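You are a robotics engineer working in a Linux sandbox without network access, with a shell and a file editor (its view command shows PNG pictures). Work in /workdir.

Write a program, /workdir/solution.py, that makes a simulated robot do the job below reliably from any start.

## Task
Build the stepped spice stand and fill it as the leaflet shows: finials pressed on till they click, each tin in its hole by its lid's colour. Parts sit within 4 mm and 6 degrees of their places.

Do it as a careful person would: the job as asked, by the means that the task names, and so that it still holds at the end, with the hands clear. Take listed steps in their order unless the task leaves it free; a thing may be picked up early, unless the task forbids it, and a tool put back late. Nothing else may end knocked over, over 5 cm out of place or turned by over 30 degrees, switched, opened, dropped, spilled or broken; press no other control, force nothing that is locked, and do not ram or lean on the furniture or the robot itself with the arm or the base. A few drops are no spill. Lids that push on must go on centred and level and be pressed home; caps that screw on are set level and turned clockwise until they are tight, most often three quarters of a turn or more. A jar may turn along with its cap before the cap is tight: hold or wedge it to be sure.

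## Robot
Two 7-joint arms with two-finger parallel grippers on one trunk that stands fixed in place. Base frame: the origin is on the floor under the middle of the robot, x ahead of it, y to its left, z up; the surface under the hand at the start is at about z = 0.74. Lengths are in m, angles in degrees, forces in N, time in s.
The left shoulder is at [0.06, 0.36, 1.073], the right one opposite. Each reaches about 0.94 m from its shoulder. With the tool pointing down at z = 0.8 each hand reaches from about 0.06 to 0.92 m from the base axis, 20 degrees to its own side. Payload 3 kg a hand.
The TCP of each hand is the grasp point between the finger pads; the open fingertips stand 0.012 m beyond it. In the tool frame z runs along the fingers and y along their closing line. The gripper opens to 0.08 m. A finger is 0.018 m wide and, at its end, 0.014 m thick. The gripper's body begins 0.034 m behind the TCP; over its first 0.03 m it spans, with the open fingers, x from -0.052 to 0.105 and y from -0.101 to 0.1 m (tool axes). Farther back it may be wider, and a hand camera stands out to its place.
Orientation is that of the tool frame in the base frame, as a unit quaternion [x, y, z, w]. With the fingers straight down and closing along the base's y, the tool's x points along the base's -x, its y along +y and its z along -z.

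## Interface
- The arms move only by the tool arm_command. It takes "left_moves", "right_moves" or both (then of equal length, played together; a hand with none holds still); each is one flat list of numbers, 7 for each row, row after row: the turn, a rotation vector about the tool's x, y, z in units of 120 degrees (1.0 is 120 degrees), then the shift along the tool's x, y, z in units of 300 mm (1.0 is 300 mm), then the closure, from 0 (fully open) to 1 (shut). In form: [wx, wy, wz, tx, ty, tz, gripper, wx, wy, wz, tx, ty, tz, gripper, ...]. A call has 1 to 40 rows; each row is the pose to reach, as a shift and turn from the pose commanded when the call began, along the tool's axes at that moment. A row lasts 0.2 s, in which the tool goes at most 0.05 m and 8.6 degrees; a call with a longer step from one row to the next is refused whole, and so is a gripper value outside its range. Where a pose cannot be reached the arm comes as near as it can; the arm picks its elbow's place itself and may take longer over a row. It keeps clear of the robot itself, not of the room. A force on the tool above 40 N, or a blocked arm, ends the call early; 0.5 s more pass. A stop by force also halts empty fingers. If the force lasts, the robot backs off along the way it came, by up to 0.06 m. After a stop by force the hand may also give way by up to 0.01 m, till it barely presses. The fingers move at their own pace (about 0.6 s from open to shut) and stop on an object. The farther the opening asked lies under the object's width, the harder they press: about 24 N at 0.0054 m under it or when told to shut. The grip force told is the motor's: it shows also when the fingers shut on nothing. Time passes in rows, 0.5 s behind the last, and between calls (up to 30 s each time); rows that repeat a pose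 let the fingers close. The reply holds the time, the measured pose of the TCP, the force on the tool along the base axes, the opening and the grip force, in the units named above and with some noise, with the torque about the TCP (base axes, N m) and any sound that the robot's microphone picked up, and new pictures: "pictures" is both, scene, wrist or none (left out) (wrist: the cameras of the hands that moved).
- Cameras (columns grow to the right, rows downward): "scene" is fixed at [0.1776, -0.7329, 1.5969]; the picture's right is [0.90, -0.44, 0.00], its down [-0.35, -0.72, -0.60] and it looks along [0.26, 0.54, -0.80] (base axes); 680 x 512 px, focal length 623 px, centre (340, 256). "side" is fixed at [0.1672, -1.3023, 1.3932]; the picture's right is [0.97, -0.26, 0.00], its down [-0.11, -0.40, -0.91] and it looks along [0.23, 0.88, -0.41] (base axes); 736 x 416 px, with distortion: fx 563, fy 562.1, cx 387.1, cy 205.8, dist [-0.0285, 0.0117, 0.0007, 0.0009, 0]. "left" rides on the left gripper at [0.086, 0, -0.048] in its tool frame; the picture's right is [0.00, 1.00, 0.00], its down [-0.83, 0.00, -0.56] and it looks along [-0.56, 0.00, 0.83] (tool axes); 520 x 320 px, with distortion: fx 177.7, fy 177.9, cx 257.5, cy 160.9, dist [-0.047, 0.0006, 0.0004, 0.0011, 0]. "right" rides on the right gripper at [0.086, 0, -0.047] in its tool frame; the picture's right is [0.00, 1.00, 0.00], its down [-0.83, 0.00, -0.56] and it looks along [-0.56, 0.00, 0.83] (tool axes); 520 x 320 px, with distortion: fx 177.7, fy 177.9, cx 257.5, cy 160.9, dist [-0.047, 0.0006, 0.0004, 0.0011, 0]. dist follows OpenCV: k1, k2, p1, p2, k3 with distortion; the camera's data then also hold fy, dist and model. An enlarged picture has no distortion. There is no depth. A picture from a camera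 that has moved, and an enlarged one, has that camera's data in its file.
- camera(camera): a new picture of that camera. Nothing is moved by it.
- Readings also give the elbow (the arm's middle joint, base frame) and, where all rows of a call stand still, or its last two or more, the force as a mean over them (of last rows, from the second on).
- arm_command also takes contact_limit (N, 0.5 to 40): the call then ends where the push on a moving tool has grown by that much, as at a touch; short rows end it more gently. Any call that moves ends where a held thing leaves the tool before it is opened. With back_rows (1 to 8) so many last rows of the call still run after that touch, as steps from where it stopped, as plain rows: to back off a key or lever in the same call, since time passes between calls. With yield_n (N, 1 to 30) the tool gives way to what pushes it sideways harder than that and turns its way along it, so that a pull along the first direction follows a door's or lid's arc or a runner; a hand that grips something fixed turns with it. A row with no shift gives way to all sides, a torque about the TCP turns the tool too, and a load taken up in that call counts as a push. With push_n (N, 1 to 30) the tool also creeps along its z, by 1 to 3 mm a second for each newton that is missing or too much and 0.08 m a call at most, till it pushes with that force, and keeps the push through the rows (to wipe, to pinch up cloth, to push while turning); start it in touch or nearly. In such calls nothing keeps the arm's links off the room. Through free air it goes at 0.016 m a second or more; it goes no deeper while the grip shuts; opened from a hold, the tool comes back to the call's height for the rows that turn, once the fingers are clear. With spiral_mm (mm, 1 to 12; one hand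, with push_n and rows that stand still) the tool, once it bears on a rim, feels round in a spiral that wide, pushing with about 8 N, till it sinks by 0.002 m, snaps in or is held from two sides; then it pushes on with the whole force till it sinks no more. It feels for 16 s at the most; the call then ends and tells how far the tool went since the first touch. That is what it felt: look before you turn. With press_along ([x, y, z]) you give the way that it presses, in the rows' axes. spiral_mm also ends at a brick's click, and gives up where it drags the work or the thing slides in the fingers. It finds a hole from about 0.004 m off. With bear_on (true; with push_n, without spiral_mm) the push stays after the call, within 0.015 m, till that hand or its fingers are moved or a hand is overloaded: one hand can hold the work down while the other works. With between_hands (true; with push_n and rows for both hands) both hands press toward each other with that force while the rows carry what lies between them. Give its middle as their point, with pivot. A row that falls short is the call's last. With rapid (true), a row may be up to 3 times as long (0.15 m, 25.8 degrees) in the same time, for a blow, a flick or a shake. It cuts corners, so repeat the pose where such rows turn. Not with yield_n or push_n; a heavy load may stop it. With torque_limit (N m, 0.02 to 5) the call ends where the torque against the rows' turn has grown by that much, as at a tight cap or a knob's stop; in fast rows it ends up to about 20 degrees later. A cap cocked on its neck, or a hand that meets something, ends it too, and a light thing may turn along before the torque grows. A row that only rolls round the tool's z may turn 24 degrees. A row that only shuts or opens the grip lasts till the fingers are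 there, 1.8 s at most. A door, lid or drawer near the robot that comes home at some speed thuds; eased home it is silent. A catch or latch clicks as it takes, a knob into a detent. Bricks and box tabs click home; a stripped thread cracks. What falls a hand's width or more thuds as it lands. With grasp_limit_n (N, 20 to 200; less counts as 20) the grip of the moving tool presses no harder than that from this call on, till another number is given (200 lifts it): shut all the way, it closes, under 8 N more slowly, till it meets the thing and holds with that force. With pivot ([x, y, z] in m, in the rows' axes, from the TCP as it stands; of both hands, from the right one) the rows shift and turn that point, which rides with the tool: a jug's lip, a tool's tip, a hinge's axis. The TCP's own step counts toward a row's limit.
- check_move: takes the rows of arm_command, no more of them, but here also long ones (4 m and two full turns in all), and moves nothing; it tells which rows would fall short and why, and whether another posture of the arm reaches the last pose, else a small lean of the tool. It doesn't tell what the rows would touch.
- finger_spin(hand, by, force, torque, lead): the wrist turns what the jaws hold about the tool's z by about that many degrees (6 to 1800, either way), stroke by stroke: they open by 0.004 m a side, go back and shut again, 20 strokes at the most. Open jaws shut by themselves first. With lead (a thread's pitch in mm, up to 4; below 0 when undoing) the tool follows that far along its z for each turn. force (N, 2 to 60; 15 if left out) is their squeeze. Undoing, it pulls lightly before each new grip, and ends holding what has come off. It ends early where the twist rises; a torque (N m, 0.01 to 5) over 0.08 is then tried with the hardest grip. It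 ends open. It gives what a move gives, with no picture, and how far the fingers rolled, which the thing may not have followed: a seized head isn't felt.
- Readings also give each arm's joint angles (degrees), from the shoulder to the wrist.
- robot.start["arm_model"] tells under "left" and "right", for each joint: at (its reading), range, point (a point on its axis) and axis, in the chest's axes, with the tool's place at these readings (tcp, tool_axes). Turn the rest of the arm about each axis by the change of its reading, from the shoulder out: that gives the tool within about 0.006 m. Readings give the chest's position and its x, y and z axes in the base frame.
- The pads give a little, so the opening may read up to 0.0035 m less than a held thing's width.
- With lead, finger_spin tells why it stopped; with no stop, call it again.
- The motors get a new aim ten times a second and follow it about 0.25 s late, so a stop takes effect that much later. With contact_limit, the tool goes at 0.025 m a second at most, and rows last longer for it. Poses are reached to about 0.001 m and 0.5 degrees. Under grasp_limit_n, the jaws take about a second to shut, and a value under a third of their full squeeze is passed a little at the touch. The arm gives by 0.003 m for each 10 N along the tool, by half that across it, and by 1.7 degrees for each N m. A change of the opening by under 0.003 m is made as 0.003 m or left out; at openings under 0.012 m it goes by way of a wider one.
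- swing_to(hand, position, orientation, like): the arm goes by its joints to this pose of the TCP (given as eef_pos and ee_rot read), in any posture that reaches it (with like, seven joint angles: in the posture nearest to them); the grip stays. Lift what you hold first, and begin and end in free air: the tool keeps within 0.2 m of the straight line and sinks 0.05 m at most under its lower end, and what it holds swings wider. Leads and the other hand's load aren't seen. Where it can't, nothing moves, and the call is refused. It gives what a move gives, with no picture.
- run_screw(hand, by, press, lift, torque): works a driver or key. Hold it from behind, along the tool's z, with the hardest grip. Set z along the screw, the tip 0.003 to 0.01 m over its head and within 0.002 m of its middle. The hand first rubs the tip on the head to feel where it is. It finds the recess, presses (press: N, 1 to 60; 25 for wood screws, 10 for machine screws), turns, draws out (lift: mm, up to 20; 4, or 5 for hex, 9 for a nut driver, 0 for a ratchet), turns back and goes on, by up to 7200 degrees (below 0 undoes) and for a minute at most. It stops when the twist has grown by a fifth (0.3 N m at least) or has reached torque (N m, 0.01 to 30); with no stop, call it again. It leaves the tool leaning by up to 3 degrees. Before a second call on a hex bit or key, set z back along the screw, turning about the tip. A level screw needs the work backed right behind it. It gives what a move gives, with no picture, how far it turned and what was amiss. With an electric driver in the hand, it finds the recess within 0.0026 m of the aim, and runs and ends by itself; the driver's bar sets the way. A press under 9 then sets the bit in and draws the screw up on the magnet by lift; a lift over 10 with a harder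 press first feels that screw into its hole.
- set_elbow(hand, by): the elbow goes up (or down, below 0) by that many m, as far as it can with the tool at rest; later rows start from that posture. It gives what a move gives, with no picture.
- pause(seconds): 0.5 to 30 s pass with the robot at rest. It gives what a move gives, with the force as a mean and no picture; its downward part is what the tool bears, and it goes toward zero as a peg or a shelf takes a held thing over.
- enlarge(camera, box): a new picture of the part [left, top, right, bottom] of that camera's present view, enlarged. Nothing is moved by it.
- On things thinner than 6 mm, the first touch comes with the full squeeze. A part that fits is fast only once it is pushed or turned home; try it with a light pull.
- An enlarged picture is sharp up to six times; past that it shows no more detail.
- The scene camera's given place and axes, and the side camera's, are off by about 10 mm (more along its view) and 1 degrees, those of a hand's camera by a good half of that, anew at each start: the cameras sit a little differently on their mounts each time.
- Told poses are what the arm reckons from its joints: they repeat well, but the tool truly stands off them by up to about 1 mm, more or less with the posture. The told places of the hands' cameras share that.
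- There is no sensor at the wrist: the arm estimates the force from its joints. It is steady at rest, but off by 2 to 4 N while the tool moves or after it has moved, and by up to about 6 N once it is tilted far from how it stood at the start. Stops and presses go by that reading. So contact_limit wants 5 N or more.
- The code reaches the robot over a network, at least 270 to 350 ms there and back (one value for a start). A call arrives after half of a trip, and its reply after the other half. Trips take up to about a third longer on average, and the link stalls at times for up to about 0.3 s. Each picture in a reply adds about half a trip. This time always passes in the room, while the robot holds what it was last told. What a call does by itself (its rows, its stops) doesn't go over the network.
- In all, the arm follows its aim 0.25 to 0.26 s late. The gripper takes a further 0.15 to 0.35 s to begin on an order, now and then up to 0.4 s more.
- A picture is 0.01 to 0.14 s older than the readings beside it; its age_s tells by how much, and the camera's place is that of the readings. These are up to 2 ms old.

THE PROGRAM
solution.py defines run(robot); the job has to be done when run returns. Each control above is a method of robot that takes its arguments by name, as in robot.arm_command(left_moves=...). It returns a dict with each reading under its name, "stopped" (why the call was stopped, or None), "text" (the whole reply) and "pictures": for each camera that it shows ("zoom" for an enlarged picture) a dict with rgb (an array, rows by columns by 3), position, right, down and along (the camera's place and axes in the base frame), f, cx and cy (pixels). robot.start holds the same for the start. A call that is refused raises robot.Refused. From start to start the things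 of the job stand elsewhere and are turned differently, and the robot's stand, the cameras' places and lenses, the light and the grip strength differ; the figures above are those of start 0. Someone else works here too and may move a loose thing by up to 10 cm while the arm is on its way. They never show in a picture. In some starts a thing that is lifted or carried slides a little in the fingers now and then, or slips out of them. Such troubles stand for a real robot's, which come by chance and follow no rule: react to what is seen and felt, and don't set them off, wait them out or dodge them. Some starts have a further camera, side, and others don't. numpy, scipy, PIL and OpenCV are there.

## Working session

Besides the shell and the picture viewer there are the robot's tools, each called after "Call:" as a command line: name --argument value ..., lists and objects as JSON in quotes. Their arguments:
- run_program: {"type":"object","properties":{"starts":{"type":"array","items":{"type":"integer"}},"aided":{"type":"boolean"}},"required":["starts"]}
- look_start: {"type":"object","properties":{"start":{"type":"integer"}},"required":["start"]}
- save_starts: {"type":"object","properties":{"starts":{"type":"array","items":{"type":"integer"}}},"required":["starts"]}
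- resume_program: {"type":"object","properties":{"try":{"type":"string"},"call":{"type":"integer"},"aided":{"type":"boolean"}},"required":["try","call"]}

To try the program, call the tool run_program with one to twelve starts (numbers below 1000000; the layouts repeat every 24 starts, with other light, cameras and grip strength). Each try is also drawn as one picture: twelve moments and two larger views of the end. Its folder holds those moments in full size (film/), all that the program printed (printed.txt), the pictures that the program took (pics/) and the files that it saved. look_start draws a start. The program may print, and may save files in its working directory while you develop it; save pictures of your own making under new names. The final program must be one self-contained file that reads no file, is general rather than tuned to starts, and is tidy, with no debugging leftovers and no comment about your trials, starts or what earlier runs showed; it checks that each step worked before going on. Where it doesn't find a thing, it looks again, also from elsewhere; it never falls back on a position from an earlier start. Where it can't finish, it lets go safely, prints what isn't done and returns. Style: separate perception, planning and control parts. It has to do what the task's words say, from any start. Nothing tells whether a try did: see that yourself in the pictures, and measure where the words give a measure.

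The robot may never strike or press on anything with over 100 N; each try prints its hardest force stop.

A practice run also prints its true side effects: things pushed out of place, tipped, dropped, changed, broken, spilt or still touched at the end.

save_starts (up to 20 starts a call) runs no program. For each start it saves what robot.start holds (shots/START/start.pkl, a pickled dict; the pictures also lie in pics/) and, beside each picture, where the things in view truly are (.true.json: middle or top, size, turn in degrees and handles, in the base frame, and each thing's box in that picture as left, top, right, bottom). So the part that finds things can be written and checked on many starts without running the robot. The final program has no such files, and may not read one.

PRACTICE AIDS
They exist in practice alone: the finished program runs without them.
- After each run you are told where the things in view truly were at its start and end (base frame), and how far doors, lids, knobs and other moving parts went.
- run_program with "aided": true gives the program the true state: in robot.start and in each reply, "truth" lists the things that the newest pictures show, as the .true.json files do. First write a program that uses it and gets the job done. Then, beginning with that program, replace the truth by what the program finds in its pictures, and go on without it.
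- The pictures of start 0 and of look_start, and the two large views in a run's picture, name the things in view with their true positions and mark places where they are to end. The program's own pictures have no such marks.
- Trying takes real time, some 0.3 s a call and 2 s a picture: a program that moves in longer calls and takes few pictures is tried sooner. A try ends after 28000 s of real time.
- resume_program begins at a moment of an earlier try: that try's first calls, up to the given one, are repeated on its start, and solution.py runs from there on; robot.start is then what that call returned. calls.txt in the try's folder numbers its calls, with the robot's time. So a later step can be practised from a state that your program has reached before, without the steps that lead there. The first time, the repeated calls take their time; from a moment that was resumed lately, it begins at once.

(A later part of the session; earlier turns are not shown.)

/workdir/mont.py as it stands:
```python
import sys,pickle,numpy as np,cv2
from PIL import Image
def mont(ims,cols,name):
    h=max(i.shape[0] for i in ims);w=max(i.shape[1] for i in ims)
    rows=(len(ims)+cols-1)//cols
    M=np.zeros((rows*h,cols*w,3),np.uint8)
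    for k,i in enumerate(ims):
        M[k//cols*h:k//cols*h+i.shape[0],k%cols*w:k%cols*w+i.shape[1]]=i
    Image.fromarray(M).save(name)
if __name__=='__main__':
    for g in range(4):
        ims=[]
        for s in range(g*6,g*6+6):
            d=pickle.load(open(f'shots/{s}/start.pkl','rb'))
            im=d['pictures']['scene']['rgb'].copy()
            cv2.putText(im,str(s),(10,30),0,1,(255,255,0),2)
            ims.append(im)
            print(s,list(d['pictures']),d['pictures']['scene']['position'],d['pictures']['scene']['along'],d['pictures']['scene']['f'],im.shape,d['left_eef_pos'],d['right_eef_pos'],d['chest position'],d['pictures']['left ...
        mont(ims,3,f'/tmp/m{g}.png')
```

```bash
cd /workdir && cat dev/src/40_planning.py dev/src/50_control.py
```

```text
# ======================================================================================
# Planning: the stand's places, grips, clearance and routes
# ======================================================================================

@dataclass(eq=False)
class Seat:
    """A part's place in the stand.

    entry: how far above that place the part meets its guide; fall: how far above it the part may be let go;
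    guides: the seats whose parts guide it, each with the point where; thing: the part, once it sits there.
    """
    name: str
    shape: Shape
    point: tuple
    entry: float
    fall: float = 0.0
    guides: tuple = ()
    colour: str = ""
    thing: Thing = None

    @property
    def pose(self):
        return frame(np.array(self.point) * MM)

    def goal(self, plinth):
        """Where the part has to go, by the poses in which its guides truly stand."""
        if not self.guides:
            return plinth.pose @ self.pose
        planned = np.array([point for _, point in self.guides]) * MM
        found = np.array([transform(inverse(plinth.pose) @ seat.facing(plinth) @ inverse(seat.pose), point)
                          for (seat, _), point in zip(self.guides, planned)])
        skew = wrap(bearing(found[-1] - found[0]) - bearing(planned[-1] - planned[0]))
        return plinth.pose @ self.pose @ shift(*(found - planned).mean(axis=0)[:2]) @ turn(z=skew)

    def facing(self, plinth):
        """The seated part's pose, of all that look alike the one that faces as the plinth does."""
        return nearest_alike(self.thing.pose, self.shape, plinth.pose)


def nearest_alike(pose, shape, model):
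    """`pose`, turned about its own z as near to `model` as the shape's symmetry allows."""
    twist = heading_of(inverse(pose) @ model)
    return pose @ turn(z=twist - wrap(twist, shape.period) if shape.period else twist)


def stand_seats(colours):
    """All places in the leaflet's order; `colours` are the lids' of the back row and then of the front row."""
    ends = {"left": SLOT_Y, "right": -SLOT_Y}
    rows = {"front": (-ROW_X, SLOT_FLOOR + LOW_STEP, PLINTH_TOP), "back": (ROW_X, SLOT_FLOOR + HIGH_STEP, PLINTH_TOP + RISER_HEIGHT)}
    sides = {end: Seat(f"{end} side", SIDE, (0, y, SLOT_FLOOR), (PLINTH_TOP - SLOT_FLOOR) * MM) for end, y in ends.items()}
    riser = Seat("riser", RISER, (ROW_X, 0, PLINTH_TOP), RISER_PIN * MM)
    pins = {(row, end): (sides[end], (x, y, z + SIDE_PIN)) for row, (x, z, _) in rows.items() for end, y in ends.items()}
    rails = {row: Seat(f"{row} rail", RAIL, (x, 0, z), SIDE_PIN * MM, 6 * MM, tuple(pins[row, end] for end in ends))
             for row, (x, z, _) in rows.items()}
    finials = [Seat(f"{row} {end} finial", FINIAL, (x, y, z + RAIL_HEIGHT), (SIDE_PIN - RAIL_HEIGHT) * MM, 0, (pins[row, end],))
               for row, (x, z, _) in rows.items() for end, y in ends.items()]
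    tins = []
    for (row, y), colour in zip(product(("back", "front"), HOLE_YS), colours):
        x, z, floor = rows[row]
        tins.append(Seat(f"{colour} tin", TIN, (x, y, floor), (z + RAIL_HEIGHT - floor) * MM, 12 * MM,
                         ((rails[row], (x, y, z + RAIL_HEIGHT)),), colour))
    return [*sides.values(), riser, *rails.values(), *finials, *tins]


@dataclass
class Grip:
    """The tool's pose in a thing's frame, the width between the pads, and how wide they open to come and go."""
    pose: np.ndarray
    width: float
    wide: float
    cost: float

    @classmethod
    def at(cls, point, heading, width, gap, cost=0.0, tilt=0.0):
        return cls(tool_pose(np.array(point) * MM, heading, tilt), width * MM, (width + 2 * gap) * MM, cost)


# A rail is taken through two of its holes. The leaning grips are for things that lie.
GRIPS = {
    SIDE: [Grip.at((12, 0, 66), 0, 16, 6), Grip.at((12, 0, 66), 180, 16, 6, 1)]
    + [Grip.at((31, -8 * way, 58), 90 * way, 62, 6, 2, -45) for way in (1, -1)],
    RISER: [Grip.at((0, 0, 23), 90, 56, 7)],
    RAIL: [Grip.at((0, y, 13), 0, 68.6, 5.5, abs(y) / 25) for y in (0, -51, 51)],
    FINIAL: [Grip.at((0, 0, FINIAL_BALL), 0, 18.9, 6), Grip.at((-6.5, 0, FINIAL_BALL), 0, 18.9, 6, 2, -45)],
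    TIN: [Grip.at((0, 0, 68), 0, 36.6, 6), Grip.at((0, 0, 77), 0, 36.6, 6, 0.5), Grip.at((0, 0, 65), 0, 36.6, 6, 2, -45)],
}
RELEASE_GAP = 3 * MM


class Arm:
    """What one arm can reach, and how its wrist winds on the way."""

    def __init__(self, name, chest):
        side = 1 if name == "left" else -1
        self.name, self.side, self.shoulder = name, side, np.array(chest) + (0.06, 0.36 * side, 0)

    def stretch(self, pose):
        """How far the wrist stands from the shoulder."""
        wrist = place_of(pose) - 0.207 * pose[:3, 2] - self.shoulder
        along = wrist @ pose[:3, 2]
        return np.hypot(np.sqrt(wrist @ wrist - along ** 2) - 0.088, along)

    def winding(self, pose):
        """How far the last joint stands from the middle of its range."""
        return wrap(heading_of(pose @ FINGERS_DOWN) - bearing(place_of(pose) - self.shoulder) + 45 * self.side)

    def effort(self, pose):
        if self.stretch(pose) > 0.70 or abs(self.winding(pose)) > 140 or lean_of(pose @ FINGERS_DOWN) > 52:
            return np.inf
        return (self.winding(pose) / 130) ** 2 + max(0.0, self.stretch(pose) - 0.66) / 0.02

    def way(self, start, end, stride, twist):
        """Poses from start to end in steps no longer than these, never through the stop of the last joint."""
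        def numbers(pose):
            heading = self.winding(pose) + bearing(place_of(pose) - self.shoulder) - 45 * self.side
            return np.r_[place_of(pose), turn_vector(swing(UP, -pose[:3, 2]))[:2], heading]

        a, b = numbers(start), numbers(end)
        count = 1 + int(max(norm((b - a)[:3]) / stride, norm((b - a)[3:]) / twist))
        return [frame(n[:3]) @ turn(n[3], n[4]) @ turn(z=n[5]) @ FINGERS_DOWN for n in np.linspace(a, b, count + 1)[1:]]


class Clearance:
    """How far a hand, and what it carries, stays from the things and the ground."""

    def __init__(self, scene, *apart):
        self.scene = scene
        self.clouds = [(cloud, cloud.min(axis=0), cloud.max(axis=0)) for cloud in (thing.surface for thing in scene.others(*apart))]

    def from_things(self, body, within=13 * MM):
        corners = transform(body.pose, body.shape.box_corners)
        low, high = corners.min(axis=0) - within, corners.max(axis=0) + within
        clouds = [cloud[cloud[:, 2] > low[2]] for cloud, start, end in self.clouds if (start < high).all() and (end > low).all()]
        local = transform(inverse(body.pose), np.vstack([np.empty((0, 3))] + clouds))
        near = local[((local > body.shape.low - within) & (local < body.shape.high + within)).all(axis=1)]
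        return body.shape.distance(near).min(initial=within)

    def from_ground(self, body):
        corners = transform(body.pose, body.shape.box_corners)
        on_mat = self.scene.inside_mat(corners) > -5 * MM if self.scene.mat else True
        return (corners[:, 2] - np.where(on_mat, MAT_Z, TABLE_Z)).min()

    def cost(self, arm, tool, opening):
        """What speaks against the hand standing there; infinite if it can't."""
        hand, effort = gripper(tool, opening), arm.effort(tool)
        if effort == np.inf or self.from_ground(hand) < -MM:
            return np.inf
        gap = self.from_things(hand)
        return effort + 3 * max(0.0, 1 - gap / (8 * MM)) ** 2 if gap > 1.2 * MM else np.inf

    def route(self, arm, start, end, opening, load=None):
        """Corners of a way from start to end: up, across at the lowest height that is free, and down."""
        def at_height(pose, z):
            return shift(z=max(0.0, z - pose[2, 3])) @ pose

        def blocked(tool):
            bodies = [gripper(tool, opening)] + ([Thing(load.thing.shape, tool @ load.pose)] if load else [])
            return any(min(self.from_things(body), self.from_ground(body)) < 12 * MM for body in bodies)

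        way = [start] + arm.way(start, end, 15 * MM, 8)
        if not any(blocked(pose) for pose in way):
            return [end]
        height = min(start[2, 3], end[2, 3])
        for pose in way:
            while height < 1.12 and blocked(frame((*place_of(pose)[:2], height), pose[:3, :3])):
                height += 6 * MM
        return [at_height(start, height), at_height(end, height), end]


def alike_turns(shape):
    return [turn(z=angle) for angle in range(0, 360, shape.period or 15)]


def best_stance(clearance, arm, pose, shape, hold, opening, fall=0.0):
    """The cheapest tool pose, with its cost, that holds a thing as `hold` at `pose` or at most `fall` above it."""
    options = []
    for spin in alike_turns(shape):
        for rise in np.arange(0, fall + 0.1 * MM, 2 * MM):
            tool = shift(z=rise) @ pose @ spin @ hold
            cost = clearance.cost(arm, tool, opening)
            options.append((cost + rise / (5 * MM), tool, rise))
            if cost < arm.effort(tool) + 0.5 or arm.effort(tool) == np.inf:
                break
    return min(options, key=lambda option: option[0])


@dataclass
class Transfer:
    """How an arm takes a thing, and where its tool stands to set it down."""
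    cost: float
    arm: Arm
    thing: Thing
    grip: Grip
    take: np.ndarray
    leave: np.ndarray


def plan_transfer(scene, arms, thing, goal, fall=0.0):
    """The best way to bring a thing to a goal in one grip, or None."""
    clearance, plans = Clearance(scene, thing), []
    for arm, grip in product(arms, GRIPS[thing.shape]):
        if not plans or grip.cost < min(plan.cost for plan in plans):
            cost, take, _ = best_stance(clearance, arm, thing.pose, thing.shape, grip.pose, grip.wide)
            if cost < np.inf:
                more, leave, _ = best_stance(clearance, arm, goal, thing.shape, grip.pose, grip.width + 2 * RELEASE_GAP, fall)
                plans.append(Transfer(grip.cost + cost + more + arm.stretch(take), arm, thing, grip, take, leave))
    return min((plan for plan in plans if plan.cost < np.inf), key=lambda plan: plan.cost, default=None)


def free_spots(scene, thing, near):
    """Upright poses for a thing on free parts of the mat, those nearest to a point first."""
    reach = norm(thing.shape.high[:2])
    taken = np.vstack([other.surface[::3, :2] for other in scene.others(thing)])
    spans = [np.arange(-half, half, 15 * MM) for half in scene.mat.shape.high[:2]]
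    spots = transform(scene.mat.pose, [(x, y, 0) for x, y in product(*spans)])
    spots = [spot for spot in spots[scene.inside_mat(spots) > reach] if norm(taken - spot[:2]).min() > reach + 8 * MM]
    heading = turn(z=heading_of(scene.stand[0].pose))
    return [frame(spot) @ heading for spot in sorted(spots, key=lambda spot: norm(spot[:2] - near[:2]))]


# ======================================================================================
# Control: one hand and its camera
# ======================================================================================

class Trouble(Exception):
    """A step did not work."""


@dataclass
class Load:
    """A held thing and its pose in the tool frame."""
    thing: Thing
    pose: np.ndarray
    width: float


class Hand:
    FULL_OPENING, ROWS = 0.08, 20

    def __init__(self, robot, name):
        self.robot, self.name, self.arm = robot, name, Arm(name, robot.start["chest position"])
        self.load, self.closure = None, 0.0
        self.read(robot.start)
        self.aim, self.lens = self.pose, robot.start["pictures"][name]
        self.eye = Eye(inverse(self.pose) @ camera_pose(self.lens))

    def read(self, reply):
        self.pose = frame(reply[f"{self.name}_eef_pos"], Rotation.from_quat(reply[f"{self.name}_ee_rot"]).as_matrix())
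        self.opening, self.force = reply[f"{self.name}_gripper_width"], np.array(reply[f"{self.name}_wrist_force"])
        if self.load:
            self.load.thing.pose = self.pose @ self.load.pose

    def follow(self, poses, **options):
        """Pass through the poses, a row each. Returns the last reply; it tells if the way was cut short."""
        for first in range(0, len(poses), self.ROWS):
            part = poses[first:first + self.ROWS]
            steps = [inverse(self.aim) @ pose for pose in part]
            rows = [float(n) for step in steps for n in (*turn_vector(step) / 120, *place_of(step) / 0.3, self.closure)]
            reply = self.robot.arm_command(**{f"{self.name}_moves": rows}, **options)
            self.read(reply)
            distance, angle = pose_gap(self.pose, part[-1])
            if reply["stopped"] or len(part) < self.ROWS and (distance > 8 * MM or angle > 4):
                self.aim = self.pose
                return reply
            self.aim = part[-1]
        return reply

    def travel(self, corners):
        """Move briskly through free air, along straight lines between the corners."""
        poses = [self.aim]
        for corner in corners:
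            poses += self.arm.way(poses[-1], corner, 35 * MM if self.load else 45 * MM, 8)
        reply = self.follow(poses[1:] + poses[-1:])
        distance, angle = pose_gap(self.pose, corners[-1])
        if reply["stopped"] or distance > 8 * MM or angle > 4:
            raise Trouble(f"the {self.name} hand didn't get through: {reply['stopped'] or 'out of reach'}")

    def aim_for(self, pose):
        """The aim that brings the tool to a pose, given how far it now stands off its aim."""
        return pose @ inverse(self.pose) @ self.aim

    def adjust(self, pose, point):
        """Bring the tool to a nearby pose, till `point` of the tool frame is right to a fraction of a millimetre."""
        for _ in range(3):
            if norm(transform(self.pose, point) - transform(pose, point)) < 0.2 * MM and pose_gap(self.pose, pose)[1] < 0.3:
                break
            poses = self.arm.way(self.aim, self.aim_for(pose), 8 * MM, 3)
            self.follow(poses + poses[-1:])

    def creep(self, pose, stride, limit):
        """Move slowly to a pose, and stop at a push of `limit`."""
        return self.follow(self.arm.way(self.aim, self.aim_for(pose), stride, 2), contact_limit=limit)

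    def set_opening(self, width):
        self.closure = float(np.clip(1 - width / self.FULL_OPENING, 0, 1))
        self.follow([self.aim] * 2)

    def holds(self):
        return self.load is not None and self.opening > self.load.width - 5 * MM

    def look(self, points):
        """An enlarged picture of the part of the camera's view in which the points lie."""
        local = transform(inverse(self.pose @ self.eye.mount @ self.eye.correction), points)
        slopes = local[:, :2] / np.maximum(local[:, 2:], 0.01)
        r = np.minimum(norm(slopes), 2.2)[:, None]
        k1, k2 = self.lens["dist"][:2]
        pixels = unit(slopes) * r * (1 + k1 * r ** 2 + k2 * r ** 4) * self.lens["f"] + (self.lens["cx"], self.lens["cy"])
        size = np.array(self.lens["rgb"].shape[1::-1])
        low = np.clip(pixels.min(axis=0), 0, size - 20)
        high = np.clip(pixels.max(axis=0), low + 20, size)
        reply = self.robot.enlarge(camera=self.name, box=[int(n) for n in (*low, *high)])
        return View(reply["pictures"]["zoom"], self.eye, place_of(self.pose), self.opening)

    def stance_to_see(self, camera, heading, tilt):
        """The tool pose that puts the camera at a point, or as near to it as the arm reaches."""
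        pose = tool_pose((0, 0, 0), heading, tilt)
        pose = frame(camera - place_of(pose @ self.eye.mount)) @ pose
        while self.arm.stretch(pose) > 0.68:
            pose = shift(*0.01 * unit(self.arm.shoulder - place_of(pose))[:2]) @ pose
        return pose
```

```bash
cd /workdir && cat dev/src/60_job.py dev/show.py dev/t10.py dev/off.py
```

```text
# ======================================================================================
# The job
# ======================================================================================

def patch(middle, half_x, half_y, height=0.0):
    """Points that span a piece of the table."""
    return np.asarray(middle) + np.array(list(product((-half_x, 0, half_x), (-half_y, 0, half_y), (0, height))))


def around(things, margin):
    """Points that span things with a margin."""
    corners = np.vstack([thing.corners for thing in things])
    return np.vstack([corners + margin * way for way in (*np.eye(3), *-np.eye(3))])


class Job:
    HIGH = 1.05

    def __init__(self, robot):
        self.scene, self.seats = Scene(), []
        self.hands = {name: Hand(robot, name) for name in ("right", "left")}
        self.arms = [hand.arm for hand in self.hands.values()]
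        self.out = set(self.hands)

    @property
    def plinth(self):
        return self.scene.stand[0]

    # ---------------------------------------------------------------- moving

    def go(self, hand, pose):
        """Take a hand to a pose, clear of all known things and with the other hand out of the way."""
        for other in self.hands.values():
            if other is not hand:
                self.park(other)
        self.out.add(hand.name)
        self.move(hand, pose)

    def move(self, hand, pose):
        apart = [hand.load.thing] if hand.load else []
        opening = max(hand.opening, hand.FULL_OPENING * (1 - hand.closure))
        hand.travel(Clearance(self.scene, *apart).route(hand.arm, hand.pose, pose, opening, hand.load))

    def park(self, hand):
        if hand.name in self.out:
            self.move(hand, tool_pose((0.36, 0.56 * hand.arm.side, 1.08), 0))
            self.out.remove(hand.name)

    def look_from(self, hand, camera, heading, tilt, *patches):
        hand.closure = 0.0
        self.go(hand, hand.stance_to_see(np.asarray(camera), heading, tilt))
        return [hand.look(points) for points in patches]

    # ---------------------------------------------------------------- looking round

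    def find_plinth(self):
        hand = self.hands["right"]
        for x, y in ((0.42, -0.12), (0.5, 0.1), (0.5, -0.3), (0.32, 0.0)):
            middle = np.array([x + 0.1, y, MAT_Z])
            views = self.look_from(hand, (x, y, 1.22), 0, 18, patch(middle, 0.28, 0.42))
            self.scene.find(PLINTH, TopView(views, middle[:2], (0.28, 0.35)), blur=6 * MM)
            if self.scene.things:
                self.scene.stand = self.scene.things[:1]
                return views
        raise Trouble("no plinth in sight")

    def circle_plinth(self, hand):
        """Views of the plinth from all round and from far to the hand's side, to calibrate its camera by."""
        middle, side, views = place_of(self.plinth.pose), hand.arm.side, []
        for heading, tilt, slant in ((20, 10, 15), (-50, 28, 0), (-110, 0, 28), (-170, 22, 8)):
            camera = middle + 0.29 * (UP - np.tan(np.radians(slant)) * turn(z=side * heading)[:3, 0])
            views += self.look_from(hand, camera, side * heading, tilt, patch(middle + (0.02, 0, 0), 0.1, 0.17, 0.02))
        for y in (0.15, 0.37):
            patches = [patch(middle + (x, side * (0.1 + y / 2), 0), 0.14, 0.22, 0.08) for x in (-0.02, 0.2)]
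            views += self.look_from(hand, middle + (0.02, side * y, 0.38), 0, 18, *patches)
        return views

    def calibrate(self, hand, views, spread):
        """Find the camera's true mount, and which way round the plinth stands."""
        fit([Group([self.plinth], spread)], views, [], 12 * MM, hand.eye)
        _, plinth = self.scene.weigh(self.plinth, views, MM)
        self.plinth.pose = plinth.pose
        if credit(self.plinth, views, []) < LIKELY:
            raise Trouble(f"the {hand.name} camera doesn't show the plinth clearly")

    def survey(self):
        """Find all things, calibrate both cameras and read the leaflet."""
        scene, right, left = self.scene, self.hands["right"], self.hands["left"]
        views = self.find_plinth()
        views += self.circle_plinth(right)
        self.calibrate(right, views, (15, 15, 0.3, 0.05, 0.05, 3))
        self.read_order(right)
        views += self.circle_plinth(left)
        self.calibrate(left, [view for view in views if view.eye is left.eye], (0.5, 0.5, 0.1, 0.05, 0.05, 0.3))
        middle, half = self.plinth.middle[:2] + (0.08, -0.04), (0.3, 0.56)
        scene.mat = find_mat(views, middle, half)
        self.find_missing([view for view in views if place_of(view.pose)[2] > 1.1], middle, half)
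        for hand in self.hands.values():
            groups = [Group([thing], scene.looseness(thing)) for thing in scene.things]
            fit(groups, [view for view in views if view.eye is hand.eye], [], 1.5 * MM, hand.eye)

    def read_order(self, hand):
        """Find the leaflet behind the plinth and take the places of the tins from it."""
        middle, views = place_of(self.plinth.pose), []
        for y in (-0.16, -0.03, -0.3, 0.12):
            views += self.look_from(hand, middle + (0.12, y, 0.36), 0, 8, patch(middle + (0.35, y, 0), 0.07, 0.24, 0.08))
            if len(views) > 1:
                self.scene.find(LEAFLET, TopView(views, middle[:2] + (0.35, -0.1), (0.12, 0.42)))
                for colours in filter(None, (read_leaflet(leaflet, views) for leaflet in self.scene.loose(LEAFLET))):
                    self.seats = stand_seats(colours)
                    return
        raise Trouble("the leaflet can't be read")

    def find_missing(self, views, middle, half):
        top = TopView(views, middle, half, self.scene.loose(LEAFLET))
        for shape in self.scene.KIT:
            self.scene.find(shape, top)
        self.scene.name_tins(views)

    def search(self, near):
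        """Look for what is missing: round a point first, then all over the table."""
        raise Trouble("not found")

    # ---------------------------------------------------------------- handling

    def take(self, plan):
        """Look at a thing from close by, grip it and lift it."""
        hand, thing, grip = self.hands[plan.arm.name], plan.thing, plan.grip
        back = max(0.0, thing.corners[:, 2].max() - plan.take[2, 3]) + 30 * MM
        hand.closure = 1 - grip.wide / hand.FULL_OPENING
        self.go(hand, shift(z=back) @ plan.take)
        held_as = inverse(thing.pose) @ plan.take
        view = hand.look(around([thing], 25 * MM))
        if self.scene.settle(thing, [view], 3 * MM) < LIKELY:
            self.scene.things.remove(thing)
            raise Trouble(f"the {thing.name} isn't where it was")
        tool = thing.pose @ held_as
        hand.adjust(shift(z=back) @ tool, np.zeros(3))
        if hand.creep(tool, 5 * MM, 10)["stopped"]:
            raise Trouble(f"the fingers met something on their way to the {thing.name}")
        hand.adjust(tool, np.zeros(3))
        hand.set_opening(0.0)
        hand.load = Load(thing, inverse(tool) @ thing.pose, grip.width)
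        if not hand.holds() or hand.opening > grip.width + 3 * MM:
            raise Trouble(f"the fingers missed the {thing.name}")
        return hand

    def sight(self, hand, seat, blur):
        """Measure in one picture how the hand holds its part and where the stand is."""
        thing, scene = hand.load.thing, self.scene
        guides = [guide.thing for guide, _ in seat.guides]
        view = hand.look(around([thing, Thing(thing.shape, seat.goal(self.plinth))], 22 * MM))
        groups = [Group([thing], (3, 1, 1.5, 1, 4, 1), hand.pose), Group(scene.stand, (2, 2, 0.3, 0.05, 0.05, 0.5))]
        fit(groups, [view], scene.things, blur)
        if guides:
            fit([Group([guide], (0.5, 0.5, 0.1, 0.2, 0.2, 0.2)) for guide in guides], [view], scene.things, 0.7 * MM)
        hand.load.pose = inverse(hand.pose) @ thing.pose
        if credit(thing, [view], scene.things) < 0.4:
            raise Trouble(f"the {thing.name} isn't in the fingers as it was")

    def tool_over(self, hand, seat, leave, height):
        """The tool pose, turned about as `leave`, that holds the part so high over its place."""
        goal = nearest_alike(seat.goal(self.plinth), seat.shape, leave @ hand.load.pose)
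        return shift(z=height) @ goal @ inverse(hand.load.pose)

    def insert(self, hand, seat, leave):
        """Line the held part up over its place and lower it home."""
        foot = place_of(hand.load.pose)
        rest = (leave @ hand.load.pose)[2, 3] - seat.goal(self.plinth)[2, 3]
        rest = rest if rest > 1.5 * MM else 0.0
        first = 90 * MM if seat.shape is RISER else seat.entry + 15 * MM
        self.go(hand, self.tool_over(hand, seat, leave, first))
        self.sight(hand, seat, 3 * MM)
        if seat.shape is RISER:
            hand.adjust(self.tool_over(hand, seat, leave, first), foot)
        hand.adjust(self.tool_over(hand, seat, leave, seat.entry + 3 * MM), foot)
        self.sight(hand, seat, MM)
        hand.adjust(self.tool_over(hand, seat, leave, seat.entry + 3 * MM), foot)
        push = 25 if seat.shape is FINIAL else 8
        hand.creep(self.tool_over(hand, seat, leave, rest or -push * 0.3 * MM - MM), 2 * MM, push)
        left = hand.load.thing.pose[2, 3] - seat.goal(self.plinth)[2, 3]
        if left > rest + 2.5 * MM:
            raise Trouble(f"the {seat.name} stuck {left / MM:.0f} mm above its place")

    def let_go(self, hand):
        """Open the fingers a little and lift them clear."""
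        thing, width = hand.load.thing, hand.load.width
        hand.load = None
        hand.set_opening(width + 2 * RELEASE_GAP)
        rise = max(0.0, thing.corners[:, 2].max() - hand.pose[2, 3]) + 35 * MM
        hand.follow(hand.arm.way(hand.aim, shift(z=rise) @ hand.aim, 15 * MM, 2))

    def seated(self, hand, seat, thing):
        """Check from above that a part sits in its place."""
        scene, goal = self.scene, seat.goal(self.plinth)
        thing.pose = nearest_alike(goal, seat.shape, thing.pose)
        view = hand.look(around([thing], 25 * MM))
        fit([Group(scene.stand, (1, 1, 0.3, 0.05, 0.05, 0.3)), Group([thing], (1, 1, 0.5, 0.5, 0.5, 0.5))], [view], scene.things, 1.5 * MM)
        distance, angle = pose_gap(nearest_alike(thing.pose, seat.shape, goal), seat.goal(self.plinth))
        return credit(thing, [view], scene.things) > 0.45 and distance < 2.5 * MM and angle < 4

    def fill(self, seat):
        things = [thing for thing in self.scene.loose(seat.shape) if thing.colour == seat.colour]
        plans = [plan_transfer(self.scene, self.arms, thing, seat.goal(self.plinth), seat.fall) for thing in things]
        plan = min(filter(None, plans), key=lambda plan: plan.cost, default=None)
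        if plan is None:
            raise Trouble(f"no way to bring the {seat.name} to its place")
        hand = self.take(plan)
        self.insert(hand, seat, plan.leave)
        self.let_go(hand)
        if not self.seated(hand, seat, plan.thing):
            print(f"the {seat.name} doesn't sit in its place")
        seat.thing = plan.thing
        self.scene.stand.append(plan.thing)

    def run(self):
        self.survey()
        for seat in self.seats:
            self.fill(seat)
        for hand in self.hands.values():
            self.park(hand)


def run(robot):
    Job(robot).run()
"""show.py run ids... : overlay of saved beliefs"""
from off import *
SH={s.name:s for s in(PLINTH,SIDE,RISER,RAIL,FINIAL,TIN,LEAFLET)}
def rundir(r): return sorted(glob.glob(f'/workdir/runs/{r}' if '_' in str(r) else f'/workdir/runs/*_start{r}'))[-1]
def dbg(r,i):
    d=pickle.load(open(glob.glob(f'{rundir(r)}/dbg/{int(i):03d}_*')[0],'rb'))
    v=View.__new__(View);v.rgb=cv2.imdecode(d['jpg'],1);v.focal,v.centre,v.tool=d['f'],d['c'],d['tool'];v.eye=Eye(d['mount'],d['cor']);v.gripper=gripper(v.tool,d['opening'],False)
    S=Scene();S.things=[Thing(SH[n],p,c) for n,p,c,_ in d['things']];S.stand=[t for t,q in zip(S.things,d['things']) if q[3]]
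    if d['mat']: S.mat=Thing(Shape('mat','mat',180,boxes=d['mat'][0]/MM),d['mat'][1])
    return v,S
if __name__=='__main__':
    ims=[];r=sys.argv[1];args=sys.argv[2:]
    for a in args:
        if ':' in a: r,a=a.split(':')
        v,S=dbg(r,a.rstrip('r'));im=draw(v,[] if a.endswith('r') else S.things,1.5 if len(args)<5 else 1);cv2.putText(im,f'{r}:{a}',(4,14),0,.5,(255,255,0));ims.append(im)
    mont(ims,2 if len(args)<5 else 3,'/tmp/a.png')
from off import *
arms=[Arm(a,(0,0,1.073)) for a in('left','right')]
for s in map(int,sys.argv[1:]):
    th=true_things(truth(s));P=[t for t in th if t.shape is PLINTH][0]
    S=Scene();S.things=th;S.stand=[P];S.mat=Thing(Shape('mat','mat',180,boxes=[(-180,180,-350,350,-12,0)]),P.pose@shift(.088,-.032))
    S.things+=[Thing(FINIAL,P.pose@shift(x,y)) for x in(.14,.22) for y in(-.19,-.25)]+[Thing(LEAFLET,P.pose@shift(.335,-.14,.033)@turn(y=-60))]
    for seat in stand_seats(list(LIDS)):
        t0=time.time();g=seat.goal(P)
        c=[t for t in S.loose(seat.shape) if t.colour==seat.colour];t=c[0]
        p=plan_transfer(S,arms,t,g,seat.fall)
        if p is None or lean_of(t.pose)>45:
            print(' direct',p and p.cost)
            for k,sp in enumerate(free_spots(S,t,t.middle)):
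                p=plan_transfer(S,arms,t,sp)
                if p: print('  via',k,place_of(inverse(P.pose)@sp),p.arm.name,round(p.cost,1),round(p.arm.winding(p.take)),round(p.arm.winding(p.leave)));break
            t.pose=sp;p=plan_transfer(S,arms,t,g,seat.fall)
        C=Clearance(S,t);print(seat.name,p.arm.name,round(p.cost,1),'grip',(place_of(p.grip.pose)*1e3).round(),'hd',*[round(heading_of(x@FINGERS_DOWN)) for x in(p.take,p.leave)],'gap',*[round(1e3*C.from_things(gripper(x,w)),1) for x,w in((p.take,p.grip.wide),(p.leave,p.grip.width+.006))],'rise',round(1e3*(p.leave@inverse(p.grip.pose)-g)[2,3]),f'{time.time()-t0:.1f}s')
        t.pose=g;seat.thing=t;S.stand.append(t)
"""offline helpers"""
import sys,glob,pickle,json,time
sys.path.insert(0,'/workdir')
from mont import mont
for _f in sorted(glob.glob('/workdir/dev/src/*.py')): exec(compile(open(_f).read(),_f,'exec'))
np.set_printoptions(precision=3,suppress=True,linewidth=170)
STARTS=[0,2,4,5,9,10,11,14,15,17,19,23]
def truth(s):
    T={}
    for c in ['scene','side','left','right']:
        for t in json.load(open(f'/workdir/shots/{s}/pics/000_{c}.true.json'))['things']: T[(t['name'],tuple(t['centre']))]=t
    return list(T.values())
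def load(s,cam=False):
    L=pickle.load(open(f'/workdir/runs/007_start{s}/log.pkl','rb'));d=pickle.load(open(f'/workdir/shots/{s}/start.pkl','rb'))
    eyes={}
    for a in('left','right'):
        T=frame(d[a+'_eef_pos'],Rotation.from_quat(d[a+'_ee_rot']).as_matrix())
        eyes[a]=Eye(inverse(T)@camera_pose(d['pictures'][a]))
    V={}
    for l in L: V.setdefault((l['arm'],l['tag']),[]).append(View(l['pic'],eyes[l['arm']],place_of(camera_pose(l['pic'])@inverse(eyes[l['arm']].mount)) if cam else place_of(l['pose']),.08))
    return eyes,V
def draw(view,things,scale=1.5,others=None):
    im=cv2.resize(view.rgb,None,fx=scale,fy=scale,interpolation=cv2.INTER_CUBIC)
    for t in things:
        tr=Trace(t,view,things if others is None else others,.0006)
        if tr.count:
            for u,m in zip(view.project(tr.points)[0],tr.matches()):
                cv2.circle(im,tuple(np.round(((u+.5)*scale-.5)*16).astype(int)),9,(0,255,255) if m>.4 else (255,0,255),-1,16,4)
    return im
def tw(T): return np.r_[place_of(T)*1e3,turn_vector(T)]
SHAPES={'rack plinth':PLINTH,'holed rail':RAIL,'stepped side':SIDE,'riser block':RISER}
LID={'basil':'green','caraway':'brown','chilli':'red','fennel':'teal','juniper':'blue','mace':'orange','mustard':'yellow','nigella':'black','sesame':'white','sumac':'purple'}
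def true_things(tr):
    out=[]
    for t in tr:
        if t['name'] in SHAPES: sh=SHAPES[t['name']];out.append(Thing(sh,frame(t['centre'])@turn(z=t['yaw']+90)@frame(-sh.middle)))
        elif t['name'].endswith(' tin'): out.append(Thing(TIN,frame(t['centre'])@turn(x=-t['tilt'])@frame(-TIN.middle),LID[t['name'][:-4]]))
    return out
def cload(s):
    eyes,V=load(s);S=pickle.load(open('/tmp/cal.pkl','rb'))
    for a in eyes: eyes[a].correction=S[s][a]
    return eyes,V
```

View /workdir/start0/pics/000_scene.png

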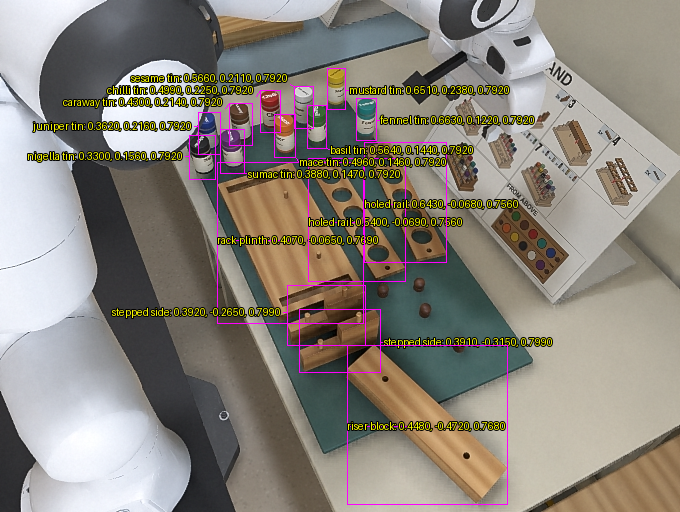

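```bash
cd /workdir && sed -i 's/if not l.startswith((.t:.,.left_.,.right_.,.chest.))\]/if not l.startswith(("t:","left_","right_","chest")) and "joints allow" not in l]/' dev/trace.py && grep -n "extra=" dev/trace.py; sed 's/The joints allow.*//; s/joints allow.*//' runs/009_start0/trace.txt | awk '/SURVEY/{p=1} p' | cut -c1-210 | head -120
```

```text
16:                extra=[l for l in d['text'].splitlines() if not l.startswith(("t:","left_","right_","chest")) and "joints allow" not in l]
  62.8 c38 SURVEY {} [  1.38   2.95 -10.67  -0.22   0.1    0.59] [ 1.82  3.32  4.34 -0.09  0.17 -0.46] cpu 22
  62.8 c38 TAKE stepped side right 2.2 [12.  0. 66.] -2 -2
  85.0 c39    arm l 8 [135.48 255.05  19.13]  -> [ 359.3  559.7 1079.6] F [-0.8, 1.1, 2.0] w 0.08 0.0 left 
  87.8 c40    arm r 9 [-43.16 244.85 203.83]  -> [ 402.7 -315.1  875.4] F [-0.6, 0.6, 0.4] w 0.0281 0.1 right 
  89.5 c42    arm r 2 [ 0.56  0.02 -0.72]  -> [ 403.1 -315.3  876.6] F [-0.5, 0.4, 0.8] w 0.0281 0.1 right 
  90.7 c43    arm r 2 [0.96 0.21 0.48]  -> [ 401.9 -315.   876.3] F [-0.1, -0.1, 0.4] w 0.0281 0.1 right 
  92.0 c44    arm r 2 [-0.24 -0.06  0.18]  -> [ 402.  -315.   876.4] F [-0.6, -0.5, 0.1] w 0.0281 0.0 right 
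  95.2 c45    arm r 12 [-0.2  -0.26 59.37] {'contact_limit': 10} -> [ 402.6 -315.3  816.8] F [-0.6, 0.3, 0.7] w 0.0281 0.0 right 
  96.4 c46    arm r 2 [ 0.46  0.22 -0.22]  -> [ 401.8 -314.9  816.7] F [-1.3, 0.6, 0.7] w 0.0281 0.1 right 
  97.7 c47    arm r 2 [-0.35 -0.16 -0.33]  -> [ 401.8 -314.9  816.8] F [-0.9, 0.5, 0.4] w 0.0281 0.1 right 
  98.9 c48    arm r 2 [-0.35 -0.16 -0.23]  -> [ 402.1 -315.1  817.2] F [0.0, 0.2, -1.0] w 0.0281 0.1 right 
 100.5 c49    arm r 2 [0. 0. 0.]  -> [ 402.1 -315.1  817.2] F [-0.1, 0.1, -0.7] w 0.0159 24.0 right 
 100.5 c49 TOOK stepped side moved [-0.98  0.06 -0.06  0.06 -0.03  0.33] #20
 105.4 c50    arm r 20 [-10.85 386.97 -32.98]  -> [422.8  70.9 851.2] F [-1.1, 0.5, -0.5] w 0.0159 24.1 right 
 105.4 c51 sight left side slid [-0.28 -0.12 -0.27 -1.06  0.01 -0.49] stand [-0.68 -0.01 -0.09  0.08] goal [-0.87 -0.01 -0.07  0.08] off [ 0.93  0.45 26.47  0.96 -0.1   0.45] cr 0.65 0.88 #21
 107.3 c52    arm r 3 [ 0.78  0.56 11.49]  -> [421.7  71.7 840.3] F [-0.6, -0.2, -0.3] w 0.0159 23.9 right 
 108.6 c53    arm r 2 [-0.36 -0.21  0.59]  -> [422.8  71.4 840.3] F [-0.5, 0.5, -0.4] w 0.0156 24.0 right 
 109.8 c54    arm r 2 [0.75 0.06 0.59]  -> [422.   71.6 838.5] F [-0.2, 0.4, 0.4] w 0.0156 23.9 right 
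 109.8 c55 sight left side slid [-0.04 -0.06 -0.14  0.27 -0.37  0.24] stand [ 0.19 -0.07  0.04  0.04] goal [ 0.08 -0.07  0.05  0.04] off [-0.04  0.18 13.87 -0.01 -0.02 -0.29] cr 0.7 0.88 #22
 111.5 c56    arm r 2 [-0.09 -0.15 -1.12]  -> [422.   72.  840.8] F [-0.8, 1.2, -0.5] w 0.0156 24.0 right 
 112.8 c57    arm r 2 [-0.11 -0.51  1.19]  -> [421.6  70.6 838.9] F [-0.9, 1.1, -0.3] w 0.0156 24.0 right 
 114.0 c58    arm r 2 [-0.46  0.87 -0.74]  -> [422.9  71.1 839.8] F [-0.7, 0.9, 0.3] w 0.0156 23.8 right 
 117.0 c59    arm r 10 [ 0.81  0.53 18.58] {'contact_limit': 8} -> [422.2  72.4 825.5] F [-0.6, -0.4, 0.1] w 0.0159 23.4 right 
 117.0 c59 INSERTED left side [ 0.37  1.2   0.83  0.22 -0.24 -0.06]
 118.7 c60    arm r 2 [0. 0. 0.]  -> [422.2  72.4 825.4] F [-0.3, -0.2, -0.2] w 0.0219 0.2 right 
 120.5 c61    arm r 5 [ -0.01  -0.65 -64.87]  -> [422.1  72.3 889.7] F [0.0, 1.0, 0.3] w 0.0219 0.0 right 
 120.5 c62 SEATED left side True [-0.06  0.62 -0.09  0.31  0.    0.11] 0.7 #23 cpu 23
 120.5 c62 TAKE stepped side right 0.8 [12.  0. 66.] -2 -1
 123.6 c63    arm r 9 [   7.75 -338.21   17.55]  -> [ 405.5 -265.8  876.7] F [-0.3, 0.2, 0.3] w 0.0278 0.1 right 
 125.4 c65    arm r 2 [1.95 0.19 0.48]  -> [ 403.9 -265.8  876.8] F [-0.6, 0.3, 0.1] w 0.0278 0.0 right 
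 126.6 c66    arm r 2 [0.35 0.24 0.57]  -> [ 403.9 -265.8  875.7] F [-0.4, 0.4, -0.1] w 0.0278 0.0 right 
 127.8 c67    arm r 2 [ 0.35  0.22 -0.52]  -> [ 403.4 -265.5  876.8] F [-0.2, 0.6, -0.6] w 0.0278 0.0 right 
 131.1 c68    arm r 12 [ 0.3   0.31 59.8 ] {'contact_limit': 10} -> [ 403.2 -265.1  817.1] F [0.3, 1.3, 0.8] w 0.0278 0.0 right 
 132.4 c69    arm r 2 [-0.37 -0.45  0.11]  -> [ 403.7 -265.5  816.7] F [0.2, 0.8, 0.0] w 0.0278 0.2 right 
 133.6 c70    arm r 2 [ 0.14 -0.06 -0.3 ]  -> [ 403.6 -265.5  816.6] F [0.1, 0.8, 0.1] w 0.0278 0.1 right 
 134.9 c71    arm r 2 [ 0.04 -0.06 -0.4 ]  -> [ 403.7 -265.8  817.5] F [0.6, -0.1, -0.4] w 0.0278 0.0 right 
 136.5 c72    arm r 2 [0. 0. 0.]  -> [ 403.7 -265.8  817.4] F [0.3, 0.3, -0.6] w 0.0156 24.5 right 
 136.5 c72 TOOK stepped side moved [-0.68  0.25  0.01  0.21 -0.06  0.01] #24
 138.5 c73    arm r 6 [-12.35  63.3  -35.24]  -> [ 416.9 -202.4  852.7] F [0.4, 0.0, 0.0] w 0.0156 24.2 right 
 138.5 c74 sight right side slid [ 0.13 -0.05 -0.06 -0.93  0.67  0.03] stand [-0.12  0.11  0.28 -0.06] goal [-0.26  0.11  0.27 -0.06] off [ 0.36  0.8  27.75  0.7   0.94  0.32] cr 0.69 0.9 #25
 140.5 c75    arm r 3 [ 1.38 -0.08 12.56]  -> [ 415.2 -202.4  839.9] F [1.0, -0.3, 0.0] w 0.0156 23.5 right 
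 141.7 c76    arm r 2 [-0.34 -0.03 -0.26]  -> [ 416.2 -202.8  839.9] F [0.3, -0.7, 0.1] w 0.0156 24.3 right 
 142.9 c77    arm r 2 [ 0.68  0.32 -0.28]  -> [ 415.2 -202.4  840.6] F [0.5, 0.1, -0.6] w 0.0156 23.9 right 
 142.9 c78 sight right side slid [ 0.09 -0.1  -0.28  0.32 -0.82 -0.17] stand [-0.02 -0.34 -0.1  -0.13] goal [-0.34 -0.34 -0.09 -0.13] off [ 0.37 -0.43 15.74 -0.53 -0.34  0.53] cr 0.76 0.9 #26
 144.7 c79    arm r 2 [-0.06 -0.26  0.8 ]  -> [ 415.1 -202.7  839.6] F [0.1, 0.8, 0.4] w 0.0156 23.8 right 
 146.0 c80    arm r 2 [-0.16  0.01 -0.2 ]  -> [ 415.2 -202.6  839.7] F [0.1, 0.7, 0.5] w 0.0156 24.8 right 
 149.1 c81    arm r 10 [-0.    0.07 18.3 ] {'contact_limit': 8} -> [ 415.2 -202.7  825.8] F [1.0, 1.4, 1.7] w 0.0159 24.7 right 
 149.1 c81 INSERTED right side [ 0.07 -0.17  0.98 -0.19 -0.11 -0.28]
 150.5 c82    arm r 2 [0. 0. 0.]  -> [ 415.2 -202.7  825.8] F [1.3, 1.3, -0.3] w 0.0219 0.1 right 
 152.3 c83    arm r 5 [ -0.15  -0.9  -64.59]  -> [ 415.2 -203.6  890.5] F [-0.3, 0.2, -0.9] w 0.0219 0.1 right 
 152.3 c84 SEATED right side True [ 0.    0.2  -0.16  0.25 -0.09 -0.26] 0.76 #27 cpu 23
 152.3 c84 TAKE riser block right 0.7 [ 0.  0. 23.] 109 88
 156.8 c85    arm r 15 [ -41.02 -267.78   67.76]  -> [ 447.1 -472.8  825.6] F [-0.6, 0.9, -0.3] w 0.0697 0.1 right 
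 158.9 c87    arm r 4 [-0.28 -0.71 -0.25]  -> [ 447.6 -472.5  826.3] F [0.0, -0.8, -0.6] w 0.0697 0.0 right 
 160.1 c88    arm r 2 [-0.1  -0.26  0.46]  -> [ 447.6 -472.5  826.2] F [-0.4, -0.5, -1.0] w 0.0697 0.1 right 
 161.3 c89    arm r 2 [-0.11 -0.26  0.36]  -> [ 448. -472.  825.] F [-0.8, -1.1, -0.2] w 0.0697 0.0 right 
 164.4 c90    arm r 11 [ 4.53  2.22 52.48] {'contact_limit': 10} -> [ 448.1 -472.3  772.6] F [-0.8, -0.3, -0.4] w 0.0697 0.0 right 
 165.7 c91    arm r 2 [-0.09  0.27  0.31]  -> [ 447.9 -472.3  772.4] F [-1.0, -0.1, -0.2] w 0.0697 0.2 right 
 166.9 c92    arm r 2 [-0.03  0.08  0.12]  -> [ 447.8 -472.3  772.3] F [-1.3, 0.5, -0.5] w 0.0697 0.0 right 
 168.1 c93    arm r 2 [-0.01 -0.01  0.02]  -> [ 447.7 -472.2  772.3] F [-1.3, 0.4, -0.4] w 0.0697 0.1 right 
 170.3 c94    arm r 2 [0. 0. 0.]  -> [ 447.6 -472.2  772.3] F [-2.0, 0.9, -0.2] w 0.0559 24.0 right 
 170.3 c94 TOOK riser block moved [ 4.06  0.19 -0.34  0.5  -6.97  0.06] #28
 174.7 c95    arm r 18 [-393.97 -122.77  -78.11]  -> [437.9 -67.4 884.5] F [0.0, 0.2, -3.8] w 0.0559 24.2 right 
 174.7 c96 sight riser slid [ 1.24 -0.07 -0.17 -0.99  1.47  0.3 ] stand [-0.19 -0.    0.    0.09] goal [-0.19  0.05  0.    0.09] off [ 0.01 -2.06 90.52 -1.38  0.93 -0.36] cr 0.77 0.99 #29
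 176.6 c97    arm r 2 [-1.51  0.12  0.47]  -> [439.  -66.2 884.2] F [-0.2, 0.2, -3.0] w 0.0559 23.9 right 
 177.8 c98    arm r 2 [-0.27  1.18  0.17]  -> [437.6 -65.7 883.2] F [-0.2, 0.3, -2.5] w 0.0559 23.8 right 
 179.0 c99    arm r 2 [ 0.17 -0.25 -0.81]  -> [437.4 -65.4 884.6] F [0.5, 0.5, -2.7] w 0.0559 24.3 right 
 182.0 c100    arm r 11 [ 2.12  1.63 73.53]  -> [437.2 -66.7 810.7] F [-2.1, -0.4, -2.1] w 0.0559 23.7 right 
 183.2 c101    arm r 2 [-0.82 -0.62 -0.28]  -> [437.9 -65.7 811.3] F [-1.0, -0.4, -2.4] w 0.0559 23.8 right 
 184.5 c102    arm r 2 [0.21 0.08 0.27]  -> [438.1 -65.7 810.8] F [-0.1, -0.5, -3.1] w 0.0559 24.5 right 
 184.5 c103 sight riser slid [-1.12 -0.01  0.04  0.95 -1.69 -0.44] stand [ 0.26  0.   -0.01  0.07] goal [ 0.26  0.04 -0.01  0.07] off [ 0.37  1.91 16.75  1.54 -0.74  0.41] cr 0.88 0.97 #30
 186.2 c104    arm r 2 [ 1.29  0.03 -0.29]  -> [438.2 -67.6 811. ] F [0.4, 0.6, -3.1] w 0.0559 24.0 right 
 187.4 c105    arm r 2 [-0.6   0.18 -0.06]  -> [437.8 -66.3 811.2] F [0.1, 0.2, -3.7] w 0.0559 24.1 right 
 188.8 c106    arm r 2 [ 0.68 -0.26  0.15]  -> [438.2 -67.5 810.4] F [-0.5, 0.7, -3.9] w 0.0559 23.8 right 
 191.9 c107    arm r 10 [-0.69  0.32 19.73] {'contact_limit': 8} -> [438.7 -66.9 794.2] F [-1.0, 0.4, -2.4] w 0.0559 23.8 right 
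 191.9 c107 INSERTED riser [ 0.67  0.04  0.14 -0.17 -0.03 -0.07]
 193.3 c108    arm r 2 [0. 0. 0.]  -> [437.6 -66.2 794.2] F [-0.8, -0.7, -0.7] w 0.0619 0.0 right 
 195.0 c109    arm r 4 [  0.33  -0.21 -47.59]  -> [438.  -66.9 841.7] F [-0.6, -0.2, 0.1] w 0.0619 0.0 right 
 195.0 c110 SEATED riser True [ 0.27 -0.27  0.02  0.1  -0.01  0.05] 0.81 #31 cpu 24
 195.0 c110 TAKE holed rail left 1.4 [ 0.  0. 13.] -9 178
 199.2 c111    arm r 14 [ 496.88   63.   -235.01]  -> [ 360.6 -561.6 1078.2] F [-0.4, -0.5, 0.1] w 0.0619 0.0 right 
 203.7 c112    arm l 18 [-283.74 -628.45  285.4 ]  -> [644.1 -68.9 795. ] F [-1.3, 2.0, 1.1] w 0.08 0.0 left 
 205.5 c114    arm l 2 [ 0.9  -0.35  0.58]  -> [644.2 -68.8 793.9] F [-0.9, 2.6, 1.9] w 0.08 0.0 left 
 206.7 c115    arm l 2 [ 0.99 -0.46 -0.52]  -> [643.2 -68.2 795.1] F [-0.9, 2.3, 0.7] w 0.08 0.2 left 
 207.9 c116    arm l 2 [-0.1  -0.9   0.67]  -> [642.8 -69.3 794.1] F [0.8, 2.5, 0.2] w 0.08 0.0 left 
 210.1 c117    arm l 6 [-0.44  0.38 29.68] {'contact_limit': 10} -> [643.6 -69.4 764.2] F [-0.7, 3.4, 2.0] w 0.08 0.0 left 
 211.3 c118    arm l 2 [ 0.49  0.21 -0.22]  -> [642.6 -68.9 764.6] F [0.2, 4.6, 0.0] w 0.08 0.0 left 
 212.5 c119    arm l 2 [-0.57 -0.1   0.17]  -> [643.3 -69.5 764.3] F [-0.1, 4.4, -0.1] w 0.08 0.0 left 
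 213.7 c120    arm l 2 [ 0.22  0.37 -0.12]  -> [643.5 -69.5 764.4] F [0.0, 4.3, -0.3] w 0.08 0.0 left 
 216.0 c121    arm l 2 [0. 0. 0.]  -> [643.  -69.1 764.3] F [0.8, 2.5, 0.6] w 0.063 23.4 left 
 216.0 c121 TROUBLE take the fingers missed the holed rail
 216.0 c121 Traceback (most recent call last):
  File "solution.py", line 1420, in run
    try: j.run()
         ~~~~~^^
  File "solution.py", line 1356, in run
    self.fill(seat)
    ~~~~~~~~~^^^^^^
  File "solution.py", line 1345, in fill
    hand = self.take(plan)
  File "solution.py", line 1394, in g
    try: r=f(s,*a,**k)
           ~^^^^^^^^^^
  File "solution.py", line 1282, in take
    raise Trouble(f"the fingers missed the {thing.name}")
<run_path>.Trouble: the fingers missed the holed rail

 216.0 c121 END 3
```

```bash
cd /workdir && cat dev/e4.py; ls runs/010*; cut -c1-150 runs/010_start0/printed.txt | head -80
```

```text
def run(robot):
    j=_J[0]=Job(robot);R,L=j.hands['right'],j.hands['left']
    R.travel([tool_pose((.45,-.2,.95),0)]);p=R.pose
    for k in range(2):
        R.read(robot.pause(seconds=.5));print('settle',tw(inverse(p)@R.pose))
    base=R.aim
    for st,hold,kw in((3,1,{}),(3,4,{}),(1,1,{}),(.6,1,{}),(.3,1,{}),(.1,1,{}),(0,1,{}),(3,0,dict(contact_limit=8)),(3,0,dict(yield_n=20))):
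        E=[]
        for k in range(8):
            R.follow([base@shift(z=st*MM*(k%2==0))]*(1+hold),**kw);E.append(tw(inverse(R.aim)@R.pose))
        E=np.array(E);print(st,hold,kw,'mean',E.mean(0),'std',E.std(0),'x',E[:,0])
    R.travel([tool_pose((.36,-.56,1.08),0)])
    for pos,h,tl in(((.5,.33,.93),90,45),((.5,.2,.93),-30,-45),((.5,.2,.93),-90,-45),((.5,.2,.93),30,-45),((.35,.35,.93),90,45),((.72,.35,.93),90,45),((.6,.2,.93),-90,-45),((.5,.33,.93),-90,-20)):
        T=tool_pose(pos,h,tl)
        try:
            W=L.arm.way(L.aim,T,.04,8);rows=[float(n) for q in W for s in[inverse(L.aim)@q] for n in(*turn_vector(s)/120,*place_of(s)/.3,0)]
            d=robot.check_move(left_moves=rows[:280]);print('CHECK',[k for k in d if not k.startswith(('left','right'))],d['text'][-250:].replace('\n',' | '))
            d=L.follow(W+W[-1:]);print(pos,h,tl,'wind',round(L.arm.winding(T)),pose_gap(L.pose,T),d['left_joint angles'],d['left_elbow'],d['stopped'])
        except Exception as e: print(repr(e))
calls.txt
film
film.png
pics
printed.txt
solution.py
trace.txtcut: runs/010_start0/printed.txt: No such file or directory
```

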